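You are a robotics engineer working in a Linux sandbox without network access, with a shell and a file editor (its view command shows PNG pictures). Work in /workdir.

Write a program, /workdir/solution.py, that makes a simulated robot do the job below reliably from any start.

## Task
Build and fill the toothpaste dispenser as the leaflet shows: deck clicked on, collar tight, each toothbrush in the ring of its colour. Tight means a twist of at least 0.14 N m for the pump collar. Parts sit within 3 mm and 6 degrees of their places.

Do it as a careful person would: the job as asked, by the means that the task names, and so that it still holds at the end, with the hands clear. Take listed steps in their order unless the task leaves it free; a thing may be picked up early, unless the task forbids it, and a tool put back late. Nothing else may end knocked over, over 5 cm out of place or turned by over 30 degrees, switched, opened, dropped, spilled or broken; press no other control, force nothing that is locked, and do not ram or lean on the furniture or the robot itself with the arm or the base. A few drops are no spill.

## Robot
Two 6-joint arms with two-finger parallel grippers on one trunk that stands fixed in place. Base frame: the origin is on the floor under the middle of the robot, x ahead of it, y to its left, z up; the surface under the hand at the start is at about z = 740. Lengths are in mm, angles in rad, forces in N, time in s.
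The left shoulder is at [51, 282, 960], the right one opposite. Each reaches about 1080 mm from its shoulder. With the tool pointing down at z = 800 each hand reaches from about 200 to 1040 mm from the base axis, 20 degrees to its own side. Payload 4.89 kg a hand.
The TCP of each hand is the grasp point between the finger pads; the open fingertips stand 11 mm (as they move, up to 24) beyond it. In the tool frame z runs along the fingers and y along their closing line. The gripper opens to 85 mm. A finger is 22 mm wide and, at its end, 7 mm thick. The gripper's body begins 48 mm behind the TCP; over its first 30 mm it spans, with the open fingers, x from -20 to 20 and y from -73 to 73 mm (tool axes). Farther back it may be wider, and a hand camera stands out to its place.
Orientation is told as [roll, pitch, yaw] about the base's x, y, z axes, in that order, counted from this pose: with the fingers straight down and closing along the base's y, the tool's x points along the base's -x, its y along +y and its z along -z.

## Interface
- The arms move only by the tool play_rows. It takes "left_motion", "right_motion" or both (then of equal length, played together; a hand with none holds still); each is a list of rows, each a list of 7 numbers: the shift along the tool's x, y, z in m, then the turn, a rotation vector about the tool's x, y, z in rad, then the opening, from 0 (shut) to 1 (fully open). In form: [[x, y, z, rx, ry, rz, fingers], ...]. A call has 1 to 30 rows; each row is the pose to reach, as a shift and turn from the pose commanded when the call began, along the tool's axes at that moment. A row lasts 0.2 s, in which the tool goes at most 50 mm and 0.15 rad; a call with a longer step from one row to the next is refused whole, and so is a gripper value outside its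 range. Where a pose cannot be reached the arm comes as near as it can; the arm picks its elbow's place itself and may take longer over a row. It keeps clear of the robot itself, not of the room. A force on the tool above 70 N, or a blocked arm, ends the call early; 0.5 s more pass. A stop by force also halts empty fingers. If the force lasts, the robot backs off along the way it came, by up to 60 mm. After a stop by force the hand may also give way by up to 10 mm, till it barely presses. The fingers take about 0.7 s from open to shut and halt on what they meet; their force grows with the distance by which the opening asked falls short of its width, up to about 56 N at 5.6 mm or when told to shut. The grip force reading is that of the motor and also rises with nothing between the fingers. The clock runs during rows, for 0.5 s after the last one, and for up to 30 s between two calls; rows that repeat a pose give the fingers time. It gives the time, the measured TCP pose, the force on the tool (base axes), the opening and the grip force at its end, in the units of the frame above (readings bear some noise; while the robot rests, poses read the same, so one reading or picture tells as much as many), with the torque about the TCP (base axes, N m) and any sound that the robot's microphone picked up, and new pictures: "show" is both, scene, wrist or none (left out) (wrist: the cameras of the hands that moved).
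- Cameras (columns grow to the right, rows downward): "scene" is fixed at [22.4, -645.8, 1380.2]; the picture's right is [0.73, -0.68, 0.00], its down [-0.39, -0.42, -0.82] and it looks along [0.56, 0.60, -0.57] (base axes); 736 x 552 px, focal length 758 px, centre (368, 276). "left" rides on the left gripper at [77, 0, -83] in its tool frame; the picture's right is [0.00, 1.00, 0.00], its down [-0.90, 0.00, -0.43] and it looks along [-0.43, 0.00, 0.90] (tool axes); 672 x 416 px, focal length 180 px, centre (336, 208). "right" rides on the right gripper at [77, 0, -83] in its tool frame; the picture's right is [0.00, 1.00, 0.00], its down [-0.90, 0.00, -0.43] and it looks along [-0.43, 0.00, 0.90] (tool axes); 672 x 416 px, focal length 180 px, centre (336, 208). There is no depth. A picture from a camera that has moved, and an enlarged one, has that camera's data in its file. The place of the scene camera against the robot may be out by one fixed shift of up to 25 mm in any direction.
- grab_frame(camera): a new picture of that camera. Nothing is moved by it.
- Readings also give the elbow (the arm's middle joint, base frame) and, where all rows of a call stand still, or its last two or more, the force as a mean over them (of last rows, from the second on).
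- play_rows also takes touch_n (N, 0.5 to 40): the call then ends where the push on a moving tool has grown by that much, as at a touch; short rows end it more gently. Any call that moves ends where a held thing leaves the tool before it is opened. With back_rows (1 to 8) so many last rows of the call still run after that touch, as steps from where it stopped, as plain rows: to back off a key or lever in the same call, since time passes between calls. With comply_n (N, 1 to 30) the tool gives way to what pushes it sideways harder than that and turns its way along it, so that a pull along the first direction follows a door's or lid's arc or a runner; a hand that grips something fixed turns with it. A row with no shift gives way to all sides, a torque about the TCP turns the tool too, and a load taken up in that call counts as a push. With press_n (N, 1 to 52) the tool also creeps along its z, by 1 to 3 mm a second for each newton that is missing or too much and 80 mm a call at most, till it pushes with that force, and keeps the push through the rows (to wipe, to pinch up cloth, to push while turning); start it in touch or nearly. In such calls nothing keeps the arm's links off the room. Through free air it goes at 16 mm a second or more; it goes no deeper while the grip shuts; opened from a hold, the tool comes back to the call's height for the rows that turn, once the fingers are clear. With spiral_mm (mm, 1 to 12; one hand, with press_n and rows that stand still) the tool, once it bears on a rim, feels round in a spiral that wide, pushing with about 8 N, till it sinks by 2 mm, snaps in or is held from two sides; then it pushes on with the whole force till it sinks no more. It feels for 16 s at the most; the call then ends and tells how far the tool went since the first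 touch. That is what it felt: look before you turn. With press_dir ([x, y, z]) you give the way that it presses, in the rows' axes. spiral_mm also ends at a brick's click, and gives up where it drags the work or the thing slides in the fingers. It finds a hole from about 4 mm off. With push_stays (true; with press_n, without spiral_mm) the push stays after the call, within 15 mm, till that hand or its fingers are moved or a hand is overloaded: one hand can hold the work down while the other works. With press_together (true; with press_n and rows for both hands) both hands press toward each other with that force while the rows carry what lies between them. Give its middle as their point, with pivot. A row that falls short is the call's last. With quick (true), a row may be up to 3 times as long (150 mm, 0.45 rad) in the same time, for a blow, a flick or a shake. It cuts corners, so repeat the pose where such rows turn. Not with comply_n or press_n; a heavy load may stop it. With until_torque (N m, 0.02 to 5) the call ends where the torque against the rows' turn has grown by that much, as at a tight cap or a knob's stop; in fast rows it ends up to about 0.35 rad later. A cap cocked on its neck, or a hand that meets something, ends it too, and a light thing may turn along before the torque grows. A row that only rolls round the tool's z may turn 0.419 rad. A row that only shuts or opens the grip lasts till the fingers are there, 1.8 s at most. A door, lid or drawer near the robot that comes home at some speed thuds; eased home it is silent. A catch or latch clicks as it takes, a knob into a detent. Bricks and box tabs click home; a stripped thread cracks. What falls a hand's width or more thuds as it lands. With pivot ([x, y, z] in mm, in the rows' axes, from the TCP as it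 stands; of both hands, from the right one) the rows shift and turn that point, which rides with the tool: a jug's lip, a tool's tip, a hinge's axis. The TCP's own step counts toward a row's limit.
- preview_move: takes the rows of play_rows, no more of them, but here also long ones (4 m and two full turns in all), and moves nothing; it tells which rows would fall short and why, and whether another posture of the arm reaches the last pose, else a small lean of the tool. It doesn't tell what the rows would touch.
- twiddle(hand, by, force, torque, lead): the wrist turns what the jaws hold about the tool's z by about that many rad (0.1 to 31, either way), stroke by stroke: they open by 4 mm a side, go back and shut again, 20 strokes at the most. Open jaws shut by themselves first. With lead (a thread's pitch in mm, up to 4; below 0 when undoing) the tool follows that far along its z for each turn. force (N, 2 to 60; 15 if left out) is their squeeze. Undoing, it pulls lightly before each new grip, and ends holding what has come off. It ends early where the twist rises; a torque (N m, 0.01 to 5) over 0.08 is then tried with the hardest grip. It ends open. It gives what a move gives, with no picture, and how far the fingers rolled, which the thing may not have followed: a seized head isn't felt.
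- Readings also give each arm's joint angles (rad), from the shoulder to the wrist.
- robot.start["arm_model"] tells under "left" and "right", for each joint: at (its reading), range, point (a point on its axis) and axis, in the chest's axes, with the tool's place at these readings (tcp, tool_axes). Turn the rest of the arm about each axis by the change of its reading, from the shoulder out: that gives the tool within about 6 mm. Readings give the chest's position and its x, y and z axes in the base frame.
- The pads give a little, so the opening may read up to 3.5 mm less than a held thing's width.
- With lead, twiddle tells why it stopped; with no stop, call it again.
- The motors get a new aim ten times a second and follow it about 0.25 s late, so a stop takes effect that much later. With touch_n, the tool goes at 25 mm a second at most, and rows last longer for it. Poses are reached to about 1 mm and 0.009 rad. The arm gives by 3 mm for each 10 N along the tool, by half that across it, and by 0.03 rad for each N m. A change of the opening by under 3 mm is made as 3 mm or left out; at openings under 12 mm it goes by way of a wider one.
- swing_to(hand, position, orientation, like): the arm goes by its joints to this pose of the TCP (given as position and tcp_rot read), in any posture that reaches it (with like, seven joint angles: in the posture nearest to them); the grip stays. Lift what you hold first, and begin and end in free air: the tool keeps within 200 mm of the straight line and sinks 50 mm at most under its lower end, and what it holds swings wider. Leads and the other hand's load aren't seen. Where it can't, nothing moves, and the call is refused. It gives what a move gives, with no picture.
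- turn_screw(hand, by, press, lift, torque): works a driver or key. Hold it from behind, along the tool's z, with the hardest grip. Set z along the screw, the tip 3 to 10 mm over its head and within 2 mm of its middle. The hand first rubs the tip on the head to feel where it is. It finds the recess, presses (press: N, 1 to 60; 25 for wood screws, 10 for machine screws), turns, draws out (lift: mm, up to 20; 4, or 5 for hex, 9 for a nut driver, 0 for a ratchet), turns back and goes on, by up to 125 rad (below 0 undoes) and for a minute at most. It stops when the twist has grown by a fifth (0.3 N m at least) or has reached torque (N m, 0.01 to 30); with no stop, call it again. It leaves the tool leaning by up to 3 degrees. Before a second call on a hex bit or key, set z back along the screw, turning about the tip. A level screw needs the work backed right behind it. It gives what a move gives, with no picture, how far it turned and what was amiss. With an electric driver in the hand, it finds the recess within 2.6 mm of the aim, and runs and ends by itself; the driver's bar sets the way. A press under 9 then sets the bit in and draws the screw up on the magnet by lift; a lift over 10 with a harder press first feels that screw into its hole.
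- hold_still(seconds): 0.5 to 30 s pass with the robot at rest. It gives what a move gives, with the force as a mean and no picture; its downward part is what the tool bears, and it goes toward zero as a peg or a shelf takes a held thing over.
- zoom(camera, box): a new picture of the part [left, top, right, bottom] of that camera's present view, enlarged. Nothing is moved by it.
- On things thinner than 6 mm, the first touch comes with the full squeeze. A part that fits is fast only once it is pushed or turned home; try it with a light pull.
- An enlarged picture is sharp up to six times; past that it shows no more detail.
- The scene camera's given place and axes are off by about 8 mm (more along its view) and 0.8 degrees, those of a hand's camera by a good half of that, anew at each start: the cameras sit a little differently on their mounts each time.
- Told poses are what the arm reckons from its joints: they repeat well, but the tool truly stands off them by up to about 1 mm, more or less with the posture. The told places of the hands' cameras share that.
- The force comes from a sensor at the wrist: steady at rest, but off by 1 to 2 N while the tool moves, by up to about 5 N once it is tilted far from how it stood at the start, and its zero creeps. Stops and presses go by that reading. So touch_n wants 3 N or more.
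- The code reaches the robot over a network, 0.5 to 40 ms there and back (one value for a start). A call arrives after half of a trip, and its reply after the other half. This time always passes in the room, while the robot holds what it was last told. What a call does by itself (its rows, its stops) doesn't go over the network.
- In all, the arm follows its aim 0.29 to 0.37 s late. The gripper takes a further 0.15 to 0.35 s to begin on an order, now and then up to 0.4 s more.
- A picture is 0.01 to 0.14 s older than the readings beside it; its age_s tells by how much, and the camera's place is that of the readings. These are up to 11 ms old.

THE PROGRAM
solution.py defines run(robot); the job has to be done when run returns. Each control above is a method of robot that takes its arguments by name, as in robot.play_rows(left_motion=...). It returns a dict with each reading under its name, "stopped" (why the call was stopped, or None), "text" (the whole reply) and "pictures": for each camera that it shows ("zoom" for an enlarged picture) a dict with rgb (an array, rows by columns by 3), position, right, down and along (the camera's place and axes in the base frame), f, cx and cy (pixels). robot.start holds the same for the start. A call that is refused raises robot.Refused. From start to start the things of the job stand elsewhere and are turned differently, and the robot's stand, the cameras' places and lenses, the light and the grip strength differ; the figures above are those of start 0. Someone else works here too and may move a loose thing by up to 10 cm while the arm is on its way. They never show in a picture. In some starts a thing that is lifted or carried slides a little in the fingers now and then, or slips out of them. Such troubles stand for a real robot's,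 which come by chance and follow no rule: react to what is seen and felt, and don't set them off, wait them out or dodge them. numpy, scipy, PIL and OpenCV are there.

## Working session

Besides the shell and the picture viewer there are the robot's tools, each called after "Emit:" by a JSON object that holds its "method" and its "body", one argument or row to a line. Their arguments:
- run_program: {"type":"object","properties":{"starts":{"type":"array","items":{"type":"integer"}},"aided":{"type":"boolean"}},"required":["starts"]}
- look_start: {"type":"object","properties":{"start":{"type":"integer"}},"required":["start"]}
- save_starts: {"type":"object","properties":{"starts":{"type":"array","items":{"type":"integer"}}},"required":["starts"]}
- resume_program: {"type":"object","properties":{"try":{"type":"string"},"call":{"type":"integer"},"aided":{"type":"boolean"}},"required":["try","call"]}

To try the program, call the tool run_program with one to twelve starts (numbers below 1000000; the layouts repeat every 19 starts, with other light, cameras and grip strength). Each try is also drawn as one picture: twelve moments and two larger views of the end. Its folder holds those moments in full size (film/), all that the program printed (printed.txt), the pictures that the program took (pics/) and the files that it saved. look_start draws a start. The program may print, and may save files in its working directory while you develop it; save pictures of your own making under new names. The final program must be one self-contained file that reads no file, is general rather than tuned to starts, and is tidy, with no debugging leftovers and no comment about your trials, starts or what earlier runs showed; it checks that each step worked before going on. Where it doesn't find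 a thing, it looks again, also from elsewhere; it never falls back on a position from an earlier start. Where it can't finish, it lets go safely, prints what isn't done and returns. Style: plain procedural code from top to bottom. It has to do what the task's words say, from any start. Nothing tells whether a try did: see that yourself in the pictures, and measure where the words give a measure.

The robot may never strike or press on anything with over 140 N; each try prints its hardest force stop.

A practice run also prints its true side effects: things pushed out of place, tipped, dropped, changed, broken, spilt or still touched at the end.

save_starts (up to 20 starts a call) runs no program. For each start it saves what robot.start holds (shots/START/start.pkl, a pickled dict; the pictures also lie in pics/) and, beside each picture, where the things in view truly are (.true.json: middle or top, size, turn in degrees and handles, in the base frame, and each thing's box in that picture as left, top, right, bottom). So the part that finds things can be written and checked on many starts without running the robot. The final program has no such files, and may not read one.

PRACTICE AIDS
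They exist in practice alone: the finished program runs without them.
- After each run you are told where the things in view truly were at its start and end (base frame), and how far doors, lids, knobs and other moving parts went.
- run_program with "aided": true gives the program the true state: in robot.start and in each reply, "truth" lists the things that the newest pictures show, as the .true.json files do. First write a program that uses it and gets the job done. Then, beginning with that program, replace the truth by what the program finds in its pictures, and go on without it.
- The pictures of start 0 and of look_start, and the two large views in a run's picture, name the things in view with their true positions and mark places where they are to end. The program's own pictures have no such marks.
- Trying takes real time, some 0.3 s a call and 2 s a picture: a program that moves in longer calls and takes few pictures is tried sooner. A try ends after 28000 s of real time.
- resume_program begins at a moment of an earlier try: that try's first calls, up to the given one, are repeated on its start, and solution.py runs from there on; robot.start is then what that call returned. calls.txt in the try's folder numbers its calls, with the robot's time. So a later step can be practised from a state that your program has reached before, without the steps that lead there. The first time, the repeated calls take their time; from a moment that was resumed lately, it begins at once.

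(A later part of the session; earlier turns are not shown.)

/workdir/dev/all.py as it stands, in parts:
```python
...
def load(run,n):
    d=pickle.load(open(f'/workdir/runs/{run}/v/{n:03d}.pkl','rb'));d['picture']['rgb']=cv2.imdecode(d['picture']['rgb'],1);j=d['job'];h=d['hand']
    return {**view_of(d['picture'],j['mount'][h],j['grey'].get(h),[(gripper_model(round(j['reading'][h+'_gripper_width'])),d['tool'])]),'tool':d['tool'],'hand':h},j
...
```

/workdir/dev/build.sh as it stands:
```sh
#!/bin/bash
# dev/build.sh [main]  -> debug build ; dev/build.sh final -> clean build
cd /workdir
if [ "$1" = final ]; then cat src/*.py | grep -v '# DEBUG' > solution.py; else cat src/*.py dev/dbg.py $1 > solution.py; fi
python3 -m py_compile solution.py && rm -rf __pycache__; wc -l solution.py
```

```bash
cd /workdir && cat src/85_finish.py src/90_run.py dev/dbg.py dev/none.py dev/resume_run.py dev/all.py dev/mock.py; cat tmp/res.sh tmp/lg.sh tmp/v.sh; ls dev tmp
```

```text
# ---------------------------------------------------------------- pushing home, tightening and checking

TIGHT = 0.18


def own_seat(job, name):
    """The pose of a part in its seat, the way out of the seat, and how far out the part is."""
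    targets, way = seat_poses(job, SEATS[name])
    target = nearest(targets, job["poses"][name])
    return target, way, (job["poses"][name] - target)[:3, 3] @ way


def entered(job, name):
    """Whether a part is at least some way into its seat."""
    target, way, left = own_seat(job, name)
    distance, angle = offset(name, job["poses"][name], shift(*(way * left)) @ target)
    return left < SEATS[name]["depth"] - 1 and distance < 8 and angle < 12


def push_home(job, name):
    """Pushes a part home with the fingertips. Tells whether they got there."""
    maps, (target, way, left) = height_maps(job, name), own_seat(job, name)
    start = shift(*(way * (max(left, 0) + 5)))
    options = [(sum(stance_cost(maps, hand, pose @ push["tool"], (push["width"],)) for pose in (target, start @ target))
                + parked(job, hand), hand, push) for hand in HANDS for push in PUSHES[name]]
    cost, hand, push = min(options, key=lambda option: option[0])
    if cost == np.inf:
        return False
    goal, home = target @ push["tool"], False
    job["opening"][hand] = push["width"]
    if travel(job, hand, shift(z=15) @ start @ goal) and move(job, hand, start @ goal, 3, touch_n=4):
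        advance(job, hand, way, max(left, 0) + 5.7)
        if SEATS[name]["snug"]:
            press_down(job, hand, 50)
        left = (tool_pose(job, hand) - goal)[:3, 3] @ way
        job["poses"][name], home = shift(*(way * left)) @ target, abs(left) < 2
        note(job, "pushed", hand, cost, left)  # DEBUG
        move(job, hand, shift(*(3 * way)) @ job["aim"][hand])
    withdraw(job, hand)
    if not home:
        measure_seat(job, hand, SEATS[name])
    return home


def square_tube(job):
    """Turns the tube in its seat by closing the fingers on its crimp. Tells whether they closed that far."""
    maps, target = height_maps(job, "tube"), own_seat(job, "tube")[0]
    options = [(stance_cost(maps, hand, tool, (2, 50)) + parked(job, hand), hand, tool)
               for hand in HANDS for grasp in CRIMP for tool in [target @ grasp["tool"]]
               if joints(hand, shift(z=HOVER) @ tool) is not None]
    cost, hand, tool = min(options, key=lambda option: option[0], default=(np.inf, None, None))
    if cost == np.inf:
        return False
    job["opening"][hand], square = 50, False
    if travel(job, hand, shift(z=20) @ tool) and move(job, hand, tool, 3, touch_n=4):
        square = set_fingers(job, hand, 2) < 6
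        note(job, "crimp", job["reading"][hand + "_gripper_width"], job["reading"][hand + "_gripper_force"], force_on(job, hand))  # DEBUG
        set_fingers(job, hand, 20)
    withdraw(job, hand)
    return square


def widest_arc(job, middle):
    """The hand and the longest run of tool poses, 10 degrees apart, through which it can turn about a spot."""
    maps, arcs = height_maps(job, "collar"), []
    for hand in HANDS:
        tools = [shift(*middle) @ DOWN @ turn("z", angle) for angle in range(0, 360, 10)]
        free = [stance_cost(maps, hand, tool, (38 + RELEASE,)) < np.inf and abs(joints(hand, tool)[5]) < 2.6
                and joints(hand, shift(z=HOVER) @ tool) is not None for tool in tools]
        for is_free, run in itertools.groupby(zip(tools * 2, free * 2), key=lambda pair: pair[1]):
            if is_free:
                arcs.append((hand, [tool for tool, _ in run]))
    return max(arcs, key=lambda arc: len(arc[1]) - 10 * parked(job, arc[0]), default=(None, []))


def twist_on(job, hand):
    """The torque against a clockwise turn about the tool's axis, as a mean of a few readings."""
    moments = []
    for _ in range(3):
        job["reading"] = job["robot"].hold_still(seconds=0.5)
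        moments.append(job["reading"][hand + "_moment"])
    return -np.mean(moments, axis=0) @ job["aim"][hand][:3, 2]


def roll(job, hand, degrees, pace, **options):
    start = job["aim"][hand]
    angles = np.linspace(0, degrees, int(abs(degrees) / pace) + 2)[1:]
    return play(job, hand, [start @ turn("z", angle) for angle in angles], **options)


def twist_tight(job, hand, idle):
    """Turns on in small steps until the twist has stayed high enough. Tells whether it did."""
    twists = [0.0, 0.0]
    for _ in range(20):
        roll(job, hand, 2, 2)
        twists.append(twist_on(job, hand) - idle)
        if np.mean(twists[-3:]) > TIGHT:
            note(job, "final twist", np.round(twists[2:], 2))  # DEBUG
            return True
    note(job, "no twist", np.round(twists[2:], 2))  # DEBUG
    return False


def tighten(job):
    """Screws the collar down stroke by stroke, then twists it tight. Tells whether it felt tight."""
    target, _, left = own_seat(job, "collar")
    hand, arc = widest_arc(job, (target @ GRASPS["collar"][0]["tool"])[:3, 3])
    if len(arc) < 9:
        return False
    first, stroke, tight = shift(z=max(left, 0)) @ arc[0], 10 * (len(arc) - 6), False
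    job["opening"][hand] = 38 + RELEASE
    if travel(job, hand, shift(z=25) @ first) and move(job, hand, first, 3, touch_n=5):
        for _ in range(1500 // stroke + 2):
            idle_force, idle_twist = force_on(job, hand), twist_on(job, hand)
            if abs(set_fingers(job, hand, 26) - 38) > 3:
                break
            tight = not roll(job, hand, stroke, 4, press_n=6, until_torque=0.07) and twist_tight(job, hand, idle_twist)
            note(job, "stroke", stroke, (tool_pose(job, hand) - arc[0])[:3, 3], force_on(job, hand))  # DEBUG
            ease_off(job, hand, idle_force)
            set_fingers(job, hand, 38 + RELEASE)
            if tight:
                break
            roll(job, hand, -((heading(first) - heading(job["aim"][hand]) + 10) % 360 - 10), 7.5)
    withdraw(job, hand)
    if not tight and measure_seat(job, hand, SEATS["collar"]):
        measure(job, hand, "collar", LOOSE)
    return tight


def seen_in_seat(job, hand, name):
    """Looks, from where a hand stands, whether a part sits in its seat."""
    job["poses"][name] = own_seat(job, name)[0]
    if not (measure_seat(job, hand, SEATS[name]) and measure(job, hand, name, PLACED, LOOSE)):
        return False
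    target = own_seat(job, name)[0]
    distance, angle = offset(name, job["poses"][name], target)
    note(job, "placed", name, distance, angle)  # DEBUG
    if distance > 3 or angle > 5:
        return False
    job["poses"][name] = target
    return True


def vantage_points(job, name):
    """Hands and tool poses for a look at a part from several sides, the clearest view first."""
    model, pose, maps, found = MODELS[name], job["poses"][name], height_maps(job), []
    dots = apply(pose, model["dots"][:200])
    for yaw in range(0, 360, 45):
        tool = shift(*dots.mean(0)) @ turn("z", yaw) @ turn("y", -25) @ DOWN @ shift(-20, 0, -170)
        cost, hand = min((stance_cost(maps, hand, tool, (OPEN,)) - SIDE[hand] * tool[1, 3] / 300, hand) for hand in HANDS)
        if cost < np.inf:
            found.append((hidden(view_from(job, hand, tool)["eye"], dots, others(job, name)).mean(), hand, tool))
    return [(hand, tool) for _, hand, tool in sorted(found, key=lambda option: option[0])]


def in_place(job, name):
    """Looks whether a part sits in its seat, and again from other sides if it does not seem to."""
    return (seen_in_seat(job, min(HANDS, key=lambda hand: parked(job, hand)), name)
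            or any(travel(job, hand, tool) and seen_in_seat(job, hand, name) for hand, tool in vantage_points(job, name)[:2]))


def finish(job, name):
    """Brings a part that has entered its seat all the way home. Tells whether that was felt and seen."""
    if name == "collar":
        felt = tighten(job)
    elif name == "tube":
        felt = square_tube(job)
    else:
        felt = name not in PUSHES or push_home(job, name)
    return felt and in_place(job, name)


# ---------------------------------------------------------------- the whole job

def new_job(robot):
    job = {"robot": robot, "reading": robot.start, "poses": {}, "built": set(), "lost": set(), "clicked": False,
           "held": dict.fromkeys(HANDS), "opening": dict.fromkeys(HANDS, OPEN), "aim": {},
           "mount": dict.fromkeys(HANDS, np.eye(4)), "lens": {}, "grey": {}}
    for hand in HANDS:
        picture = robot.grab_frame(camera=hand)["pictures"][hand]
        job["aim"][hand] = tool_pose(job, hand)
        job["lens"][hand] = {"place": inverse(job["aim"][hand]) @ camera_pose(picture), "f": picture["f"],
                             "centre": np.array([picture["cx"], picture["cy"]]), "size": np.array(picture["rgb"].shape[1::-1])}
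    return job


def get_ready(job):
    """Calibrates the cameras and finds all things. Gives what went wrong, or None."""
    for hand in HANDS:
        move(job, hand, raised(hand, job["aim"][hand], LOOKOUT))
    for hand in HANDS:
        if not any((attempt == 0 and "deck" in job["poses"] or find_deck(job)) and calibrate(job, hand) for attempt in range(3)):
            return "the deck was not found"
    missing = take_stock(job)
    return "not found: " + ", ".join(missing) if missing else None


def install(job, name):
    """Brings a part into its seat, starting over from where things are when a step fails. Tells whether it is in."""
    failures = 0
    for _ in range(12):
        if any(job["held"].values()) or not find_lost(job):
            break
        if entered(job, name) and (failures < 2 or name in ("drawer", "collar")):
            job["built"].add(name)
            if finish(job, name):
                return True
            failures += 1
        else:
            job["built"].discard(name)
            if not (step := next_move(job, name)):
                break
            transfer(job, *step)
            failures = 0
    job["built"].discard(name)
    return False


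def build(job):
    """Puts the parts in, in the order of the leaflet. Gives what went wrong, or None."""
    job["built"].add("case")
    for name in SEATS:
        checkpoint(job, name)  # DEBUG
        job["clicked"] = False
        if not install(job, name):
            return f"the {name} could not be put in"
        if name == "deck" and not job["clicked"]:
            print("The deck is pressed fully down, but no click was heard.")
    return None


def stand_down(job):
    """Sets whatever a hand still holds down where it was taken, and takes both hands clear."""
    for hand in HANDS:
        if holding(job, hand) and travel(job, hand, shift(z=HOVER) @ job["taken at"]):
            move(job, hand, job["taken at"], 4, touch_n=4)
            let_go(job, hand)
    for hand in HANDS:
        travel(job, hand, PARKED[hand])


def run(robot):
    job = new_job(robot)
    try:
        trouble = get_ready(job) or build(job)
    except robot.Refused as refusal:
        trouble = f"the robot refused a call ({refusal})"
    stand_down(job)
    if trouble:
        print(f"Stopped: {trouble}. Not done: {', '.join(name for name in SEATS if name not in job['built'])}.")
    else:
        print("The dispenser is built and filled.")

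import pickle as _pickle, time as _time, os as _os, json as _json, glob as _glob
np.set_printoptions(precision=2,suppress=True,linewidth=200)
_N=[0]
def six(T): return np.r_[T[:3,3],Rotation.from_matrix(T[:3,:3]).as_euler('xyz',degrees=True)]
def note(job,*a):
    with open('log.txt','a') as f: print(f"[{job['reading']['t']:.0f}s c{_time.process_time():.0f}]",*a,file=f)
def draw(v,bodies,others=()):
    im=(255*(np.clip(v['rgb'],0,255)/255)**.8).astype(np.uint8)
    for i,(m,T) in enumerate(bodies):
        n,s=contour(m,T,v,bodies[:i]+bodies[i+1:]+list(others))
        for u in project(v,apply(T,edge_points(m,n,s))): im[int(round(u[1])):int(round(u[1]))+1,int(round(u[0]))]=(255,0,255)
    return im
def keep_picture(job,hand,picture,tool):
    _N[0]+=1;_os.makedirs('v',exist_ok=True)
    p=dict(picture);p['rgb']=cv2.imencode('.jpg',p['rgb'],[cv2.IMWRITE_JPEG_QUALITY,97,cv2.IMWRITE_JPEG_SAMPLING_FACTOR,cv2.IMWRITE_JPEG_SAMPLING_FACTOR_444])[1]
    j={k:v for k,v in job.items() if k not in('robot','reading','views','free')};j['reading']={k:v for k,v in job['reading'].items() if k not in('pictures','arm_model')}
    _pickle.dump(dict(picture=p,hand=hand,tool=tool,job=j),open(f'v/{_N[0]:03d}.pkl','wb'))
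def show_fit(job,name,view,pose,found):
    old=job['poses'].get(name,pose);m=MODELS[name]['middle']
    note(job,f'  fit#{_N[0]}',name,np.round(found,2),'d',apply(pose,m)-apply(old,m),np.degrees(rotation_vector(pose@inverse(old))))
    im=draw(view,[(MODELS[name],pose)],others(job,name));cv2.putText(im,f'{_N[0]} {name} {np.round(found,2)}',(5,20),0,0.7,(255,255,0),2)
    cv2.imwrite(f'v/{_N[0]:03d}.jpg',im[...,::-1],[cv2.IMWRITE_JPEG_QUALITY,92,cv2.IMWRITE_JPEG_SAMPLING_FACTOR,cv2.IMWRITE_JPEG_SAMPLING_FACTOR_444])
_NAMES={'dispenser case':'case','brush rest':'brush rest','paste pump':'pump','push paddle':'paddle','floss drawer':'drawer','mint toothpaste':'tube','small beaker':'first beaker','soap holder':'soap holder','amber soap':'soap','top deck':'deck','pump collar':'collar',**{c+' toothbrush':c+' brush' for c in('red','yellow','green','blue')}}
def true_poses(items):
    P={}
    for t in items:
        n=_NAMES.get(t['name'])
        if n is None: continue
        c=t['centre']
        if n=='tube': T=shift(c[0],c[1],753)@turn('z',t['yaw'])@turn('x',97.2)@shift(0,0,-77.5)
        else: T=shift(*c)@turn('z',t['yaw'])@shift(*-MODELS[n]['middle']);T[2,3]=t['foot_top_z'][0]
        if n=='first beaker' and n in P and np.linalg.norm((P[n]-T)[:3,3])>20: n='second beaker'
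        P[n]=T
    if 'paddle' in P: P['paddle block']=P['paddle']@shift(0,45,-4)
    for k,c in enumerate(('yellow','blue','red','green')):
        if c+' brush' in P: P['brush block']=P[c+' brush']@shift(67.5-45*k,0,-4)
    return P
def layout_truth(s):
    items=[]
    for d in _glob.glob('/workdir/shots/*'):
        if int(d.split('/')[-1])%19==s%19:
            for f in _glob.glob(d+'/pics/*.true.json'):
                j=_json.load(open(f));items+=j if isinstance(j,list) else j['things']
    f=f'/workdir/runs/009_start{s%19}/truth.pkl'
    if _os.path.exists(f): items+=_pickle.load(open(f,'rb'))
    return true_poses(items)
RESUME=None
def checkpoint(job,name):
    j={k:v for k,v in job.items() if k not in('robot','reading')}
    _os.makedirs('cp',exist_ok=True);_pickle.dump(j,open(f'cp/{name}.pkl','wb'));note(job,'## checkpoint',name,'t',job['reading']['t'])
def restore(job):
    if not RESUME: return False
    job.update(_pickle.load(open(f'/workdir/runs/{RESUME[0]}/cp/{RESUME[1]}.pkl','rb')));return True
def extra_text(r):
    return ' | '.join(l for l in r['text'].split('\n') if not l.startswith(('t:','left_','right_','chest','truth','left joints allow','right joints allow')) and l.strip()).split('; the commanded')[0].replace('the force on the tool changed by as much as was asked','touch')[:400]
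def heard(job,hand):
    x=extra_text(job['reading'])
    if x: note(job,'   >',x)

def run(robot):
    job=new_job(robot);lens=job['lens'];restore(job);np.testing.assert_allclose(job['aim']['left'][:3,3],tool_pose(job,'left')[:3,3],atol=5)
    for name in SEATS:
        if name in job['built']: continue
        checkpoint(job,name)
        if not install(job,name): print('failed',name);break
    else: print('all in')
    stand_down(job)
import glob,sys,pickle,time
for f in sorted(glob.glob('/workdir/src/*.py'))+['/workdir/dev/dbg.py']: exec(compile(open(f).read(),f,'exec'))
sys.path.insert(0,'/workdir/tmp')
from mont import mont
def load(run,n):
    d=pickle.load(open(f'/workdir/runs/{run}/v/{n:03d}.pkl','rb'));d['picture']['rgb']=cv2.imdecode(d['picture']['rgb'],1);j=d['job'];h=d['hand']
    return {**view_of(d['picture'],j['mount'][h],j['grey'].get(h),[(gripper_model(round(j['reading'][h+'_gripper_width'])),d['tool'])]),'tool':d['tool'],'hand':h},j
PAL=np.array([(220,220,220),(150,220,220),(120,130,90),(110,70,50),(220,160,80),(255,255,0),(255,0,0),(0,255,0),(0,0,255),(0,140,120),(60,160,255),(0,0,0)],np.uint8)
# kinematic dry run: real planning and motion code, perfect perception and contacts
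exec(open('/workdir/dev/all.py').read())
class Mock:
    class Refused(Exception): pass
    def __init__(s,job): s.job=job;s.T={h:job['aim'][h].copy() for h in HANDS};s.w={h:85. for h in HANDS};s.t=0;s.width=0;s.turned=0
    def read(s,stopped=None):
        r={'t':s.t,'stopped':stopped,'text':''}
        for h in HANDS:
            r[h+'_position']=s.T[h][:3,3];r[h+'_tcp_rot']=Rotation.from_matrix((s.T[h]@DOWN)[:3,:3]).as_euler('xyz');r[h+'_contact_force']=[0,0,0]
            r[h+'_moment']=[0,0,.3*(s.turned>18 and s.w[h]<39)];r[h+'_gripper_width']=s.w[h];r[h+'_gripper_force']=0
        return r
    def hold_still(s,seconds): s.t+=seconds;return s.read()
    def play_rows(s,**k):
        h='left' if 'left_motion' in k else 'right';B=s.T[h];assert len(k[h+'_motion'])<=30
        for r in k[h+'_motion']:
            T=B@nudged(np.eye(4),np.r_[np.array(r[:3])*1000,r[3:6]],np.zeros(3));d=inverse(s.T[h])@T
            assert np.linalg.norm(d[:3,3])<=50 and np.linalg.norm(rotation_vector(d))<=.15,('step',six(d))
            if joints(h,T) is None: s.job.setdefault('unreach',set()).add(s.job.get('now'))
            s.T[h]=T;s.t+=.2
            w=r[6]*85;s.w[h]=max(w,s.width) if s.w[h]>=s.width-1e-6 else w
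            if 'until_torque' in k:
                s.turned+=np.linalg.norm(rotation_vector(d))
                if s.turned>18: return s.read('torque')
        s.t+=.5;return s.read()
LOG=[]
def note(job,*a):
    if a[0]=='=== transfer': LOG.append(f"{a[1][:3]}{'' if a[-1] else '*'}:{a[2][0]}{a[3]:.0f}")
    if a[0]=='pushed': LOG.append(f'P{a[1][0]}{a[2]:.0f}')
    if a[0]=='stroke' and not LOG[-1].startswith('S'): LOG.append(f'S{a[1]}')
def checkpoint(job,name): job['now']=name
def measure(job,hand,name,*a): job['lost'].discard(name);return True
def measure_grip(job,hand): return True
def heard(job,hand): pass
def inspect(job): return []
def face_right(*a): return True
_take,_push,_tighten,_route=take,push_home,tighten,route
def take(job,name,plan): job['robot'].width=plan['grasp']['width'];return _take(job,name,plan)
def push_home(job,name): job['robot'].width=0;return _push(job,name)
def tighten(job): job['robot'].width=38;return _tighten(job)
def route(job,hand,goal):
    r=_route(job,hand,goal)
    if r is None: LOG.append('NOROUTE')
    return r
def dry(job):
    job['robot']=Mock(job);job['reading']=job['robot'].read();job['built']=set();job['clicked']=True;LOG.clear();t=time.time()
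    r=build(job);stand_down(job);return f"{' '.join(LOG)} | {r} {job.get('unreach','')} {job['robot'].t:.0f}s cpu{time.time()-t:.0f}"
def stock():
    out={}
    for f in sorted(glob.glob('/workdir/runs/*/cp/pump.pkl')): out[int(f.split('start')[1].split('/')[0].split('_')[0])%19]=f
    return out
if __name__=='__main__':
    for s,f in sorted(stock().items()):
        if len(sys.argv)>1 and str(s) not in sys.argv[1:]: continue
        print(s,dry(pickle.load(open(f,'rb'))))
#!/bin/bash
# tmp/res.sh RUN NAME : build for resuming at a checkpoint, print the call number
cd /workdir; echo "RESUME=('$1','$2')" > dev/resume.py; cat $3 dev/none.py >> dev/resume.py; dev/build.sh dev/resume.py
t=$(grep "## checkpoint $2 t" runs/$1/log.txt | awk '{print $NF}'); awk -v t=$t '$2+0<=t+0.25{n=$0} END{print n}' runs/$1/calls.txt
#!/bin/bash
# tmp/lg.sh RUN FROM [N]
sed -n "/checkpoint $2/,\$p" /workdir/runs/$1/log.txt | sed 's/np.float64//g; s/  */ /g; s/stopped in row/row/; s/ (left hand)//; s/ (right hand)//; s/ c[0-9]*\]/]/; s/\([0-9]\.[0-9][0-9]\)[0-9]*/\1/g' | cut -c1-300 | head -${3:-60}
#!/bin/bash
# tmp/v.sh RUN COLS SCALE n...
d=$1;c=$2;s=$3;shift 3;python3 /workdir/tmp/mont.py $c $s $(for n in "$@"; do printf "/workdir/runs/$d/v/%03d.jpg " $n; done)
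dev:
__pycache__
all.py
build.sh
cal0.py
cal006.pkl
cal006b.pkl
cal007.pkl
cal007b.pkl
cal009.pkl
dbg.py
exp1.py
gt009.pkl
lib0.py
lib1.py
main1.py
main2.py
main3.py
mock.py
none.py
pm.py
rect.py
resume.py
resume_run.py

tmp:
a.py
a.txt
b.txt
c1.py
cal7.py
col.py
d1.py
d2.py
d3.py
e.py
e1.py
ed.py
f1.py
f2.py
f3.py
leaf.png
lg.sh
m0.png
m1.png
m2.png
m3.png
mont.py
o.png
o1.png
o_a.png
p1.py
q.py
r1.py
r2.py
r3.py
res.sh
s1.py
sh.py
src_022
src_v1
sv.py
t1.py
t2.py
tab.py
tr.py
v.sh
```

View /workdir/tmp/leaf.png

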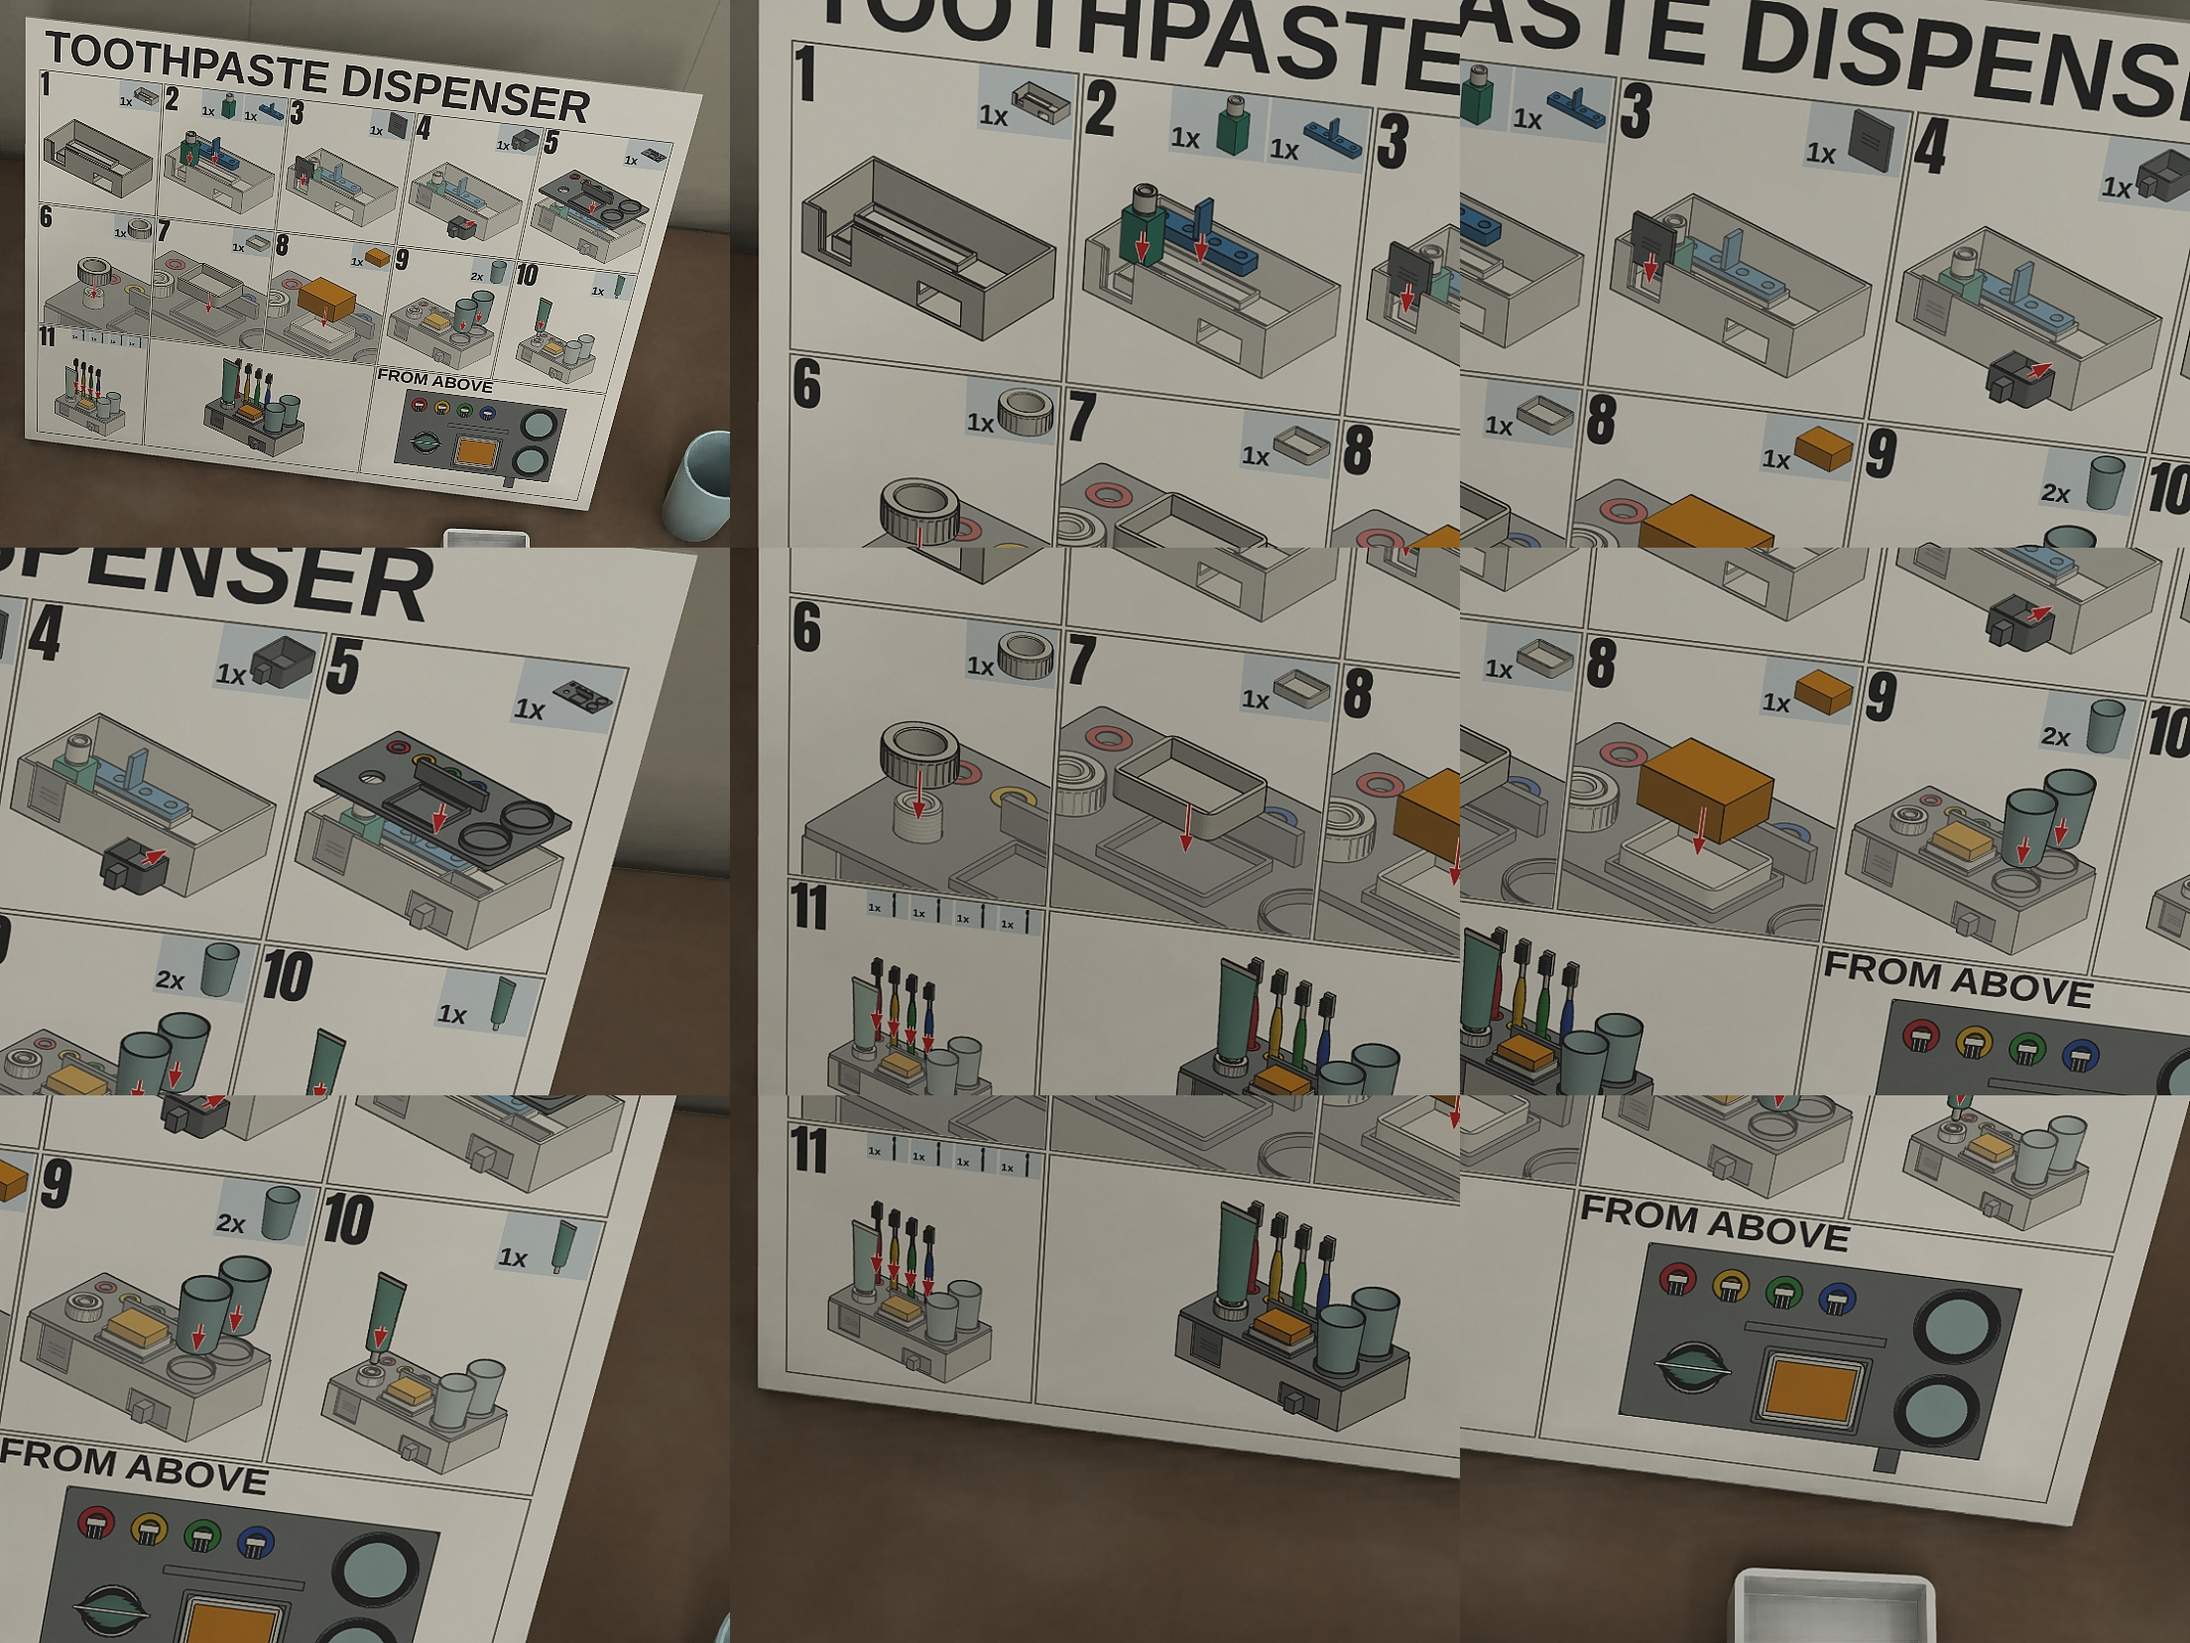

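```bash
cd /workdir && ls runs/*/cp/pump.pkl; cat dev/none.py; dev/build.sh dev/none.py; ls runs/024_start7 runs/024_start7/film; nproc; df -h /workdir | tail -1
```

```text
runs/015_start2/cp/pump.pkl
runs/015_start7/cp/pump.pkl
runs/021_start2/cp/pump.pkl
runs/021_start7/cp/pump.pkl
runs/022_start1/cp/pump.pkl
runs/022_start2/cp/pump.pkl
runs/022_start3/cp/pump.pkl
runs/022_start4/cp/pump.pkl
runs/022_start7/cp/pump.pkl

1751 solution.py
runs/024_start7:
calls.txt
cp
film
film.png
log.txt
pics
printed.txt
solution.py
v

runs/024_start7/film:
00_986s.png
01_986s.png
02_1038s.png
03_1038s.png
04_1095s.png
05_1095s.png
06_1154s.png
07_1154s.png
08_1215s.png
09_1215s.png
10_1269s.png
11_1269s.png
2
/dev/vda        252G  3.1G   79G   4% /
```

```bash
cd /workdir && cat tmp/p1.py tmp/tab.py | head -60; ls runs | grep -E '^(009|013)'; python3 - <<'E'
import json,glob
f=sorted(glob.glob('/workdir/shots/0/pics/*.true.json'))
for g in f:
    j=json.load(open(g)); it=j if isinstance(j,list) else j['things']
    print(g,[t['name'] for t in it])
E
```

```text
exec(open('/workdir/dev/all.py').read())
for s in (map(int,sys.argv[1:]) if sys.argv[1:] else range(19)):
    P=layout_truth(s);job=dict(poses=P,built=['case']);out=[];t=time.time()
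    x0=min(p[0,3] for p in P.values())-70;job['table']=np.array([[x0,-650],[x0+700,550]])
    for name in SEATS:
        if name not in P: out.append(name+'?');P[name]=seat_poses(job,SEATS[name])[0][0];continue
        if name=='drawer':
            for n in SEATS: P.setdefault(n,shift(1200,0,740))
            for o in in_the_way(job):
                maps=height_maps(job,o);pl=best_stopover(job,maps,o,ways_to_take(maps,o,P[o]))
                out.append(f"[{o} {pl and pl['hand'][0]+str(round(pl['cost']))+str(six(pl['target'])[[0,1,5]].round())}]")
                if pl: P[o]=pl['target']
        maps=height_maps(job,name);tk=ways_to_take(maps,name,P[name])
        plan=best_transfer(job,maps,tk,SEATS[name])
        if not plan: pl=best_stopover(job,maps,name,tk)
        out.append(f"{name[:3]}:{plan['hand'][0]}{plan['cost']:.0f}" if plan else f'{name.upper()}({len(tk)},{pl and round(pl["cost"])})')
        P[name]=seat_poses(job,SEATS[name])[0][0];job['built'].append(name)
    print(s,' '.join(out),round(time.time()-t))
import json,collections
T=collections.defaultdict(list)
for s in range(19):
    th={}
    for c in ('scene','left','right'):
        for t in json.load(open(f'shots/{s}/pics/000_{c}.true.json'))['things']:
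            th[(t['name'],tuple(t['centre']))]=t
    for (n,_),t in th.items(): T[n].append((s,t))
for n,l in T.items():
    print(n,len(l),set(tuple(t['size']) for s,t in l),set(t['tilt'] for s,t in l),set(t['centre'][2] for s,t in l), set(k for s,t in l for k in t)-{'name','centre','size','yaw','tilt','box','foot_top_z'})
    if 'brush' in n and 'rest' not in n and 'yellow' not in n: continue
    print('   ',' '.join(f"{s}:({t['centre'][0]:.0f},{t['centre'][1]:.0f},{t['yaw']:.0f})" for s,t in l))
009_start0
009_start1
009_start2
009_start3
009_start4
009_start5
009_start6
009_start7
009_start8
009_start9
013_start13
013_start14
013_start16
013_start2
013_start7
013_start9
/workdir/shots/0/pics/000_left.true.json ['dispenser case', 'brush rest', 'paste pump', 'push paddle', 'floss drawer', 'mint toothpaste', 'red toothbrush', 'yellow toothbrush', 'green toothbrush', 'blue toothbrush', 'small beaker', 'small beaker', 'soap holder', 'amber soap', 'top deck', 'pump collar']
/workdir/shots/0/pics/000_right.true.json ['dispenser case', 'brush rest', 'paste pump', 'push paddle', 'floss drawer', 'mint toothpaste', 'red toothbrush', 'yellow toothbrush', 'green toothbrush', 'blue toothbrush', 'small beaker', 'small beaker', 'soap holder', 'amber soap', 'top deck', 'pump collar']
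/workdir/shots/0/pics/000_scene.true.json ['dispenser case', 'brush rest', 'paste pump', 'push paddle', 'floss drawer', 'mint toothpaste', 'red toothbrush', 'yellow toothbrush', 'green toothbrush', 'blue toothbrush', 'small beaker', 'small beaker', 'soap holder', 'amber soap', 'top deck', 'pump collar']
```

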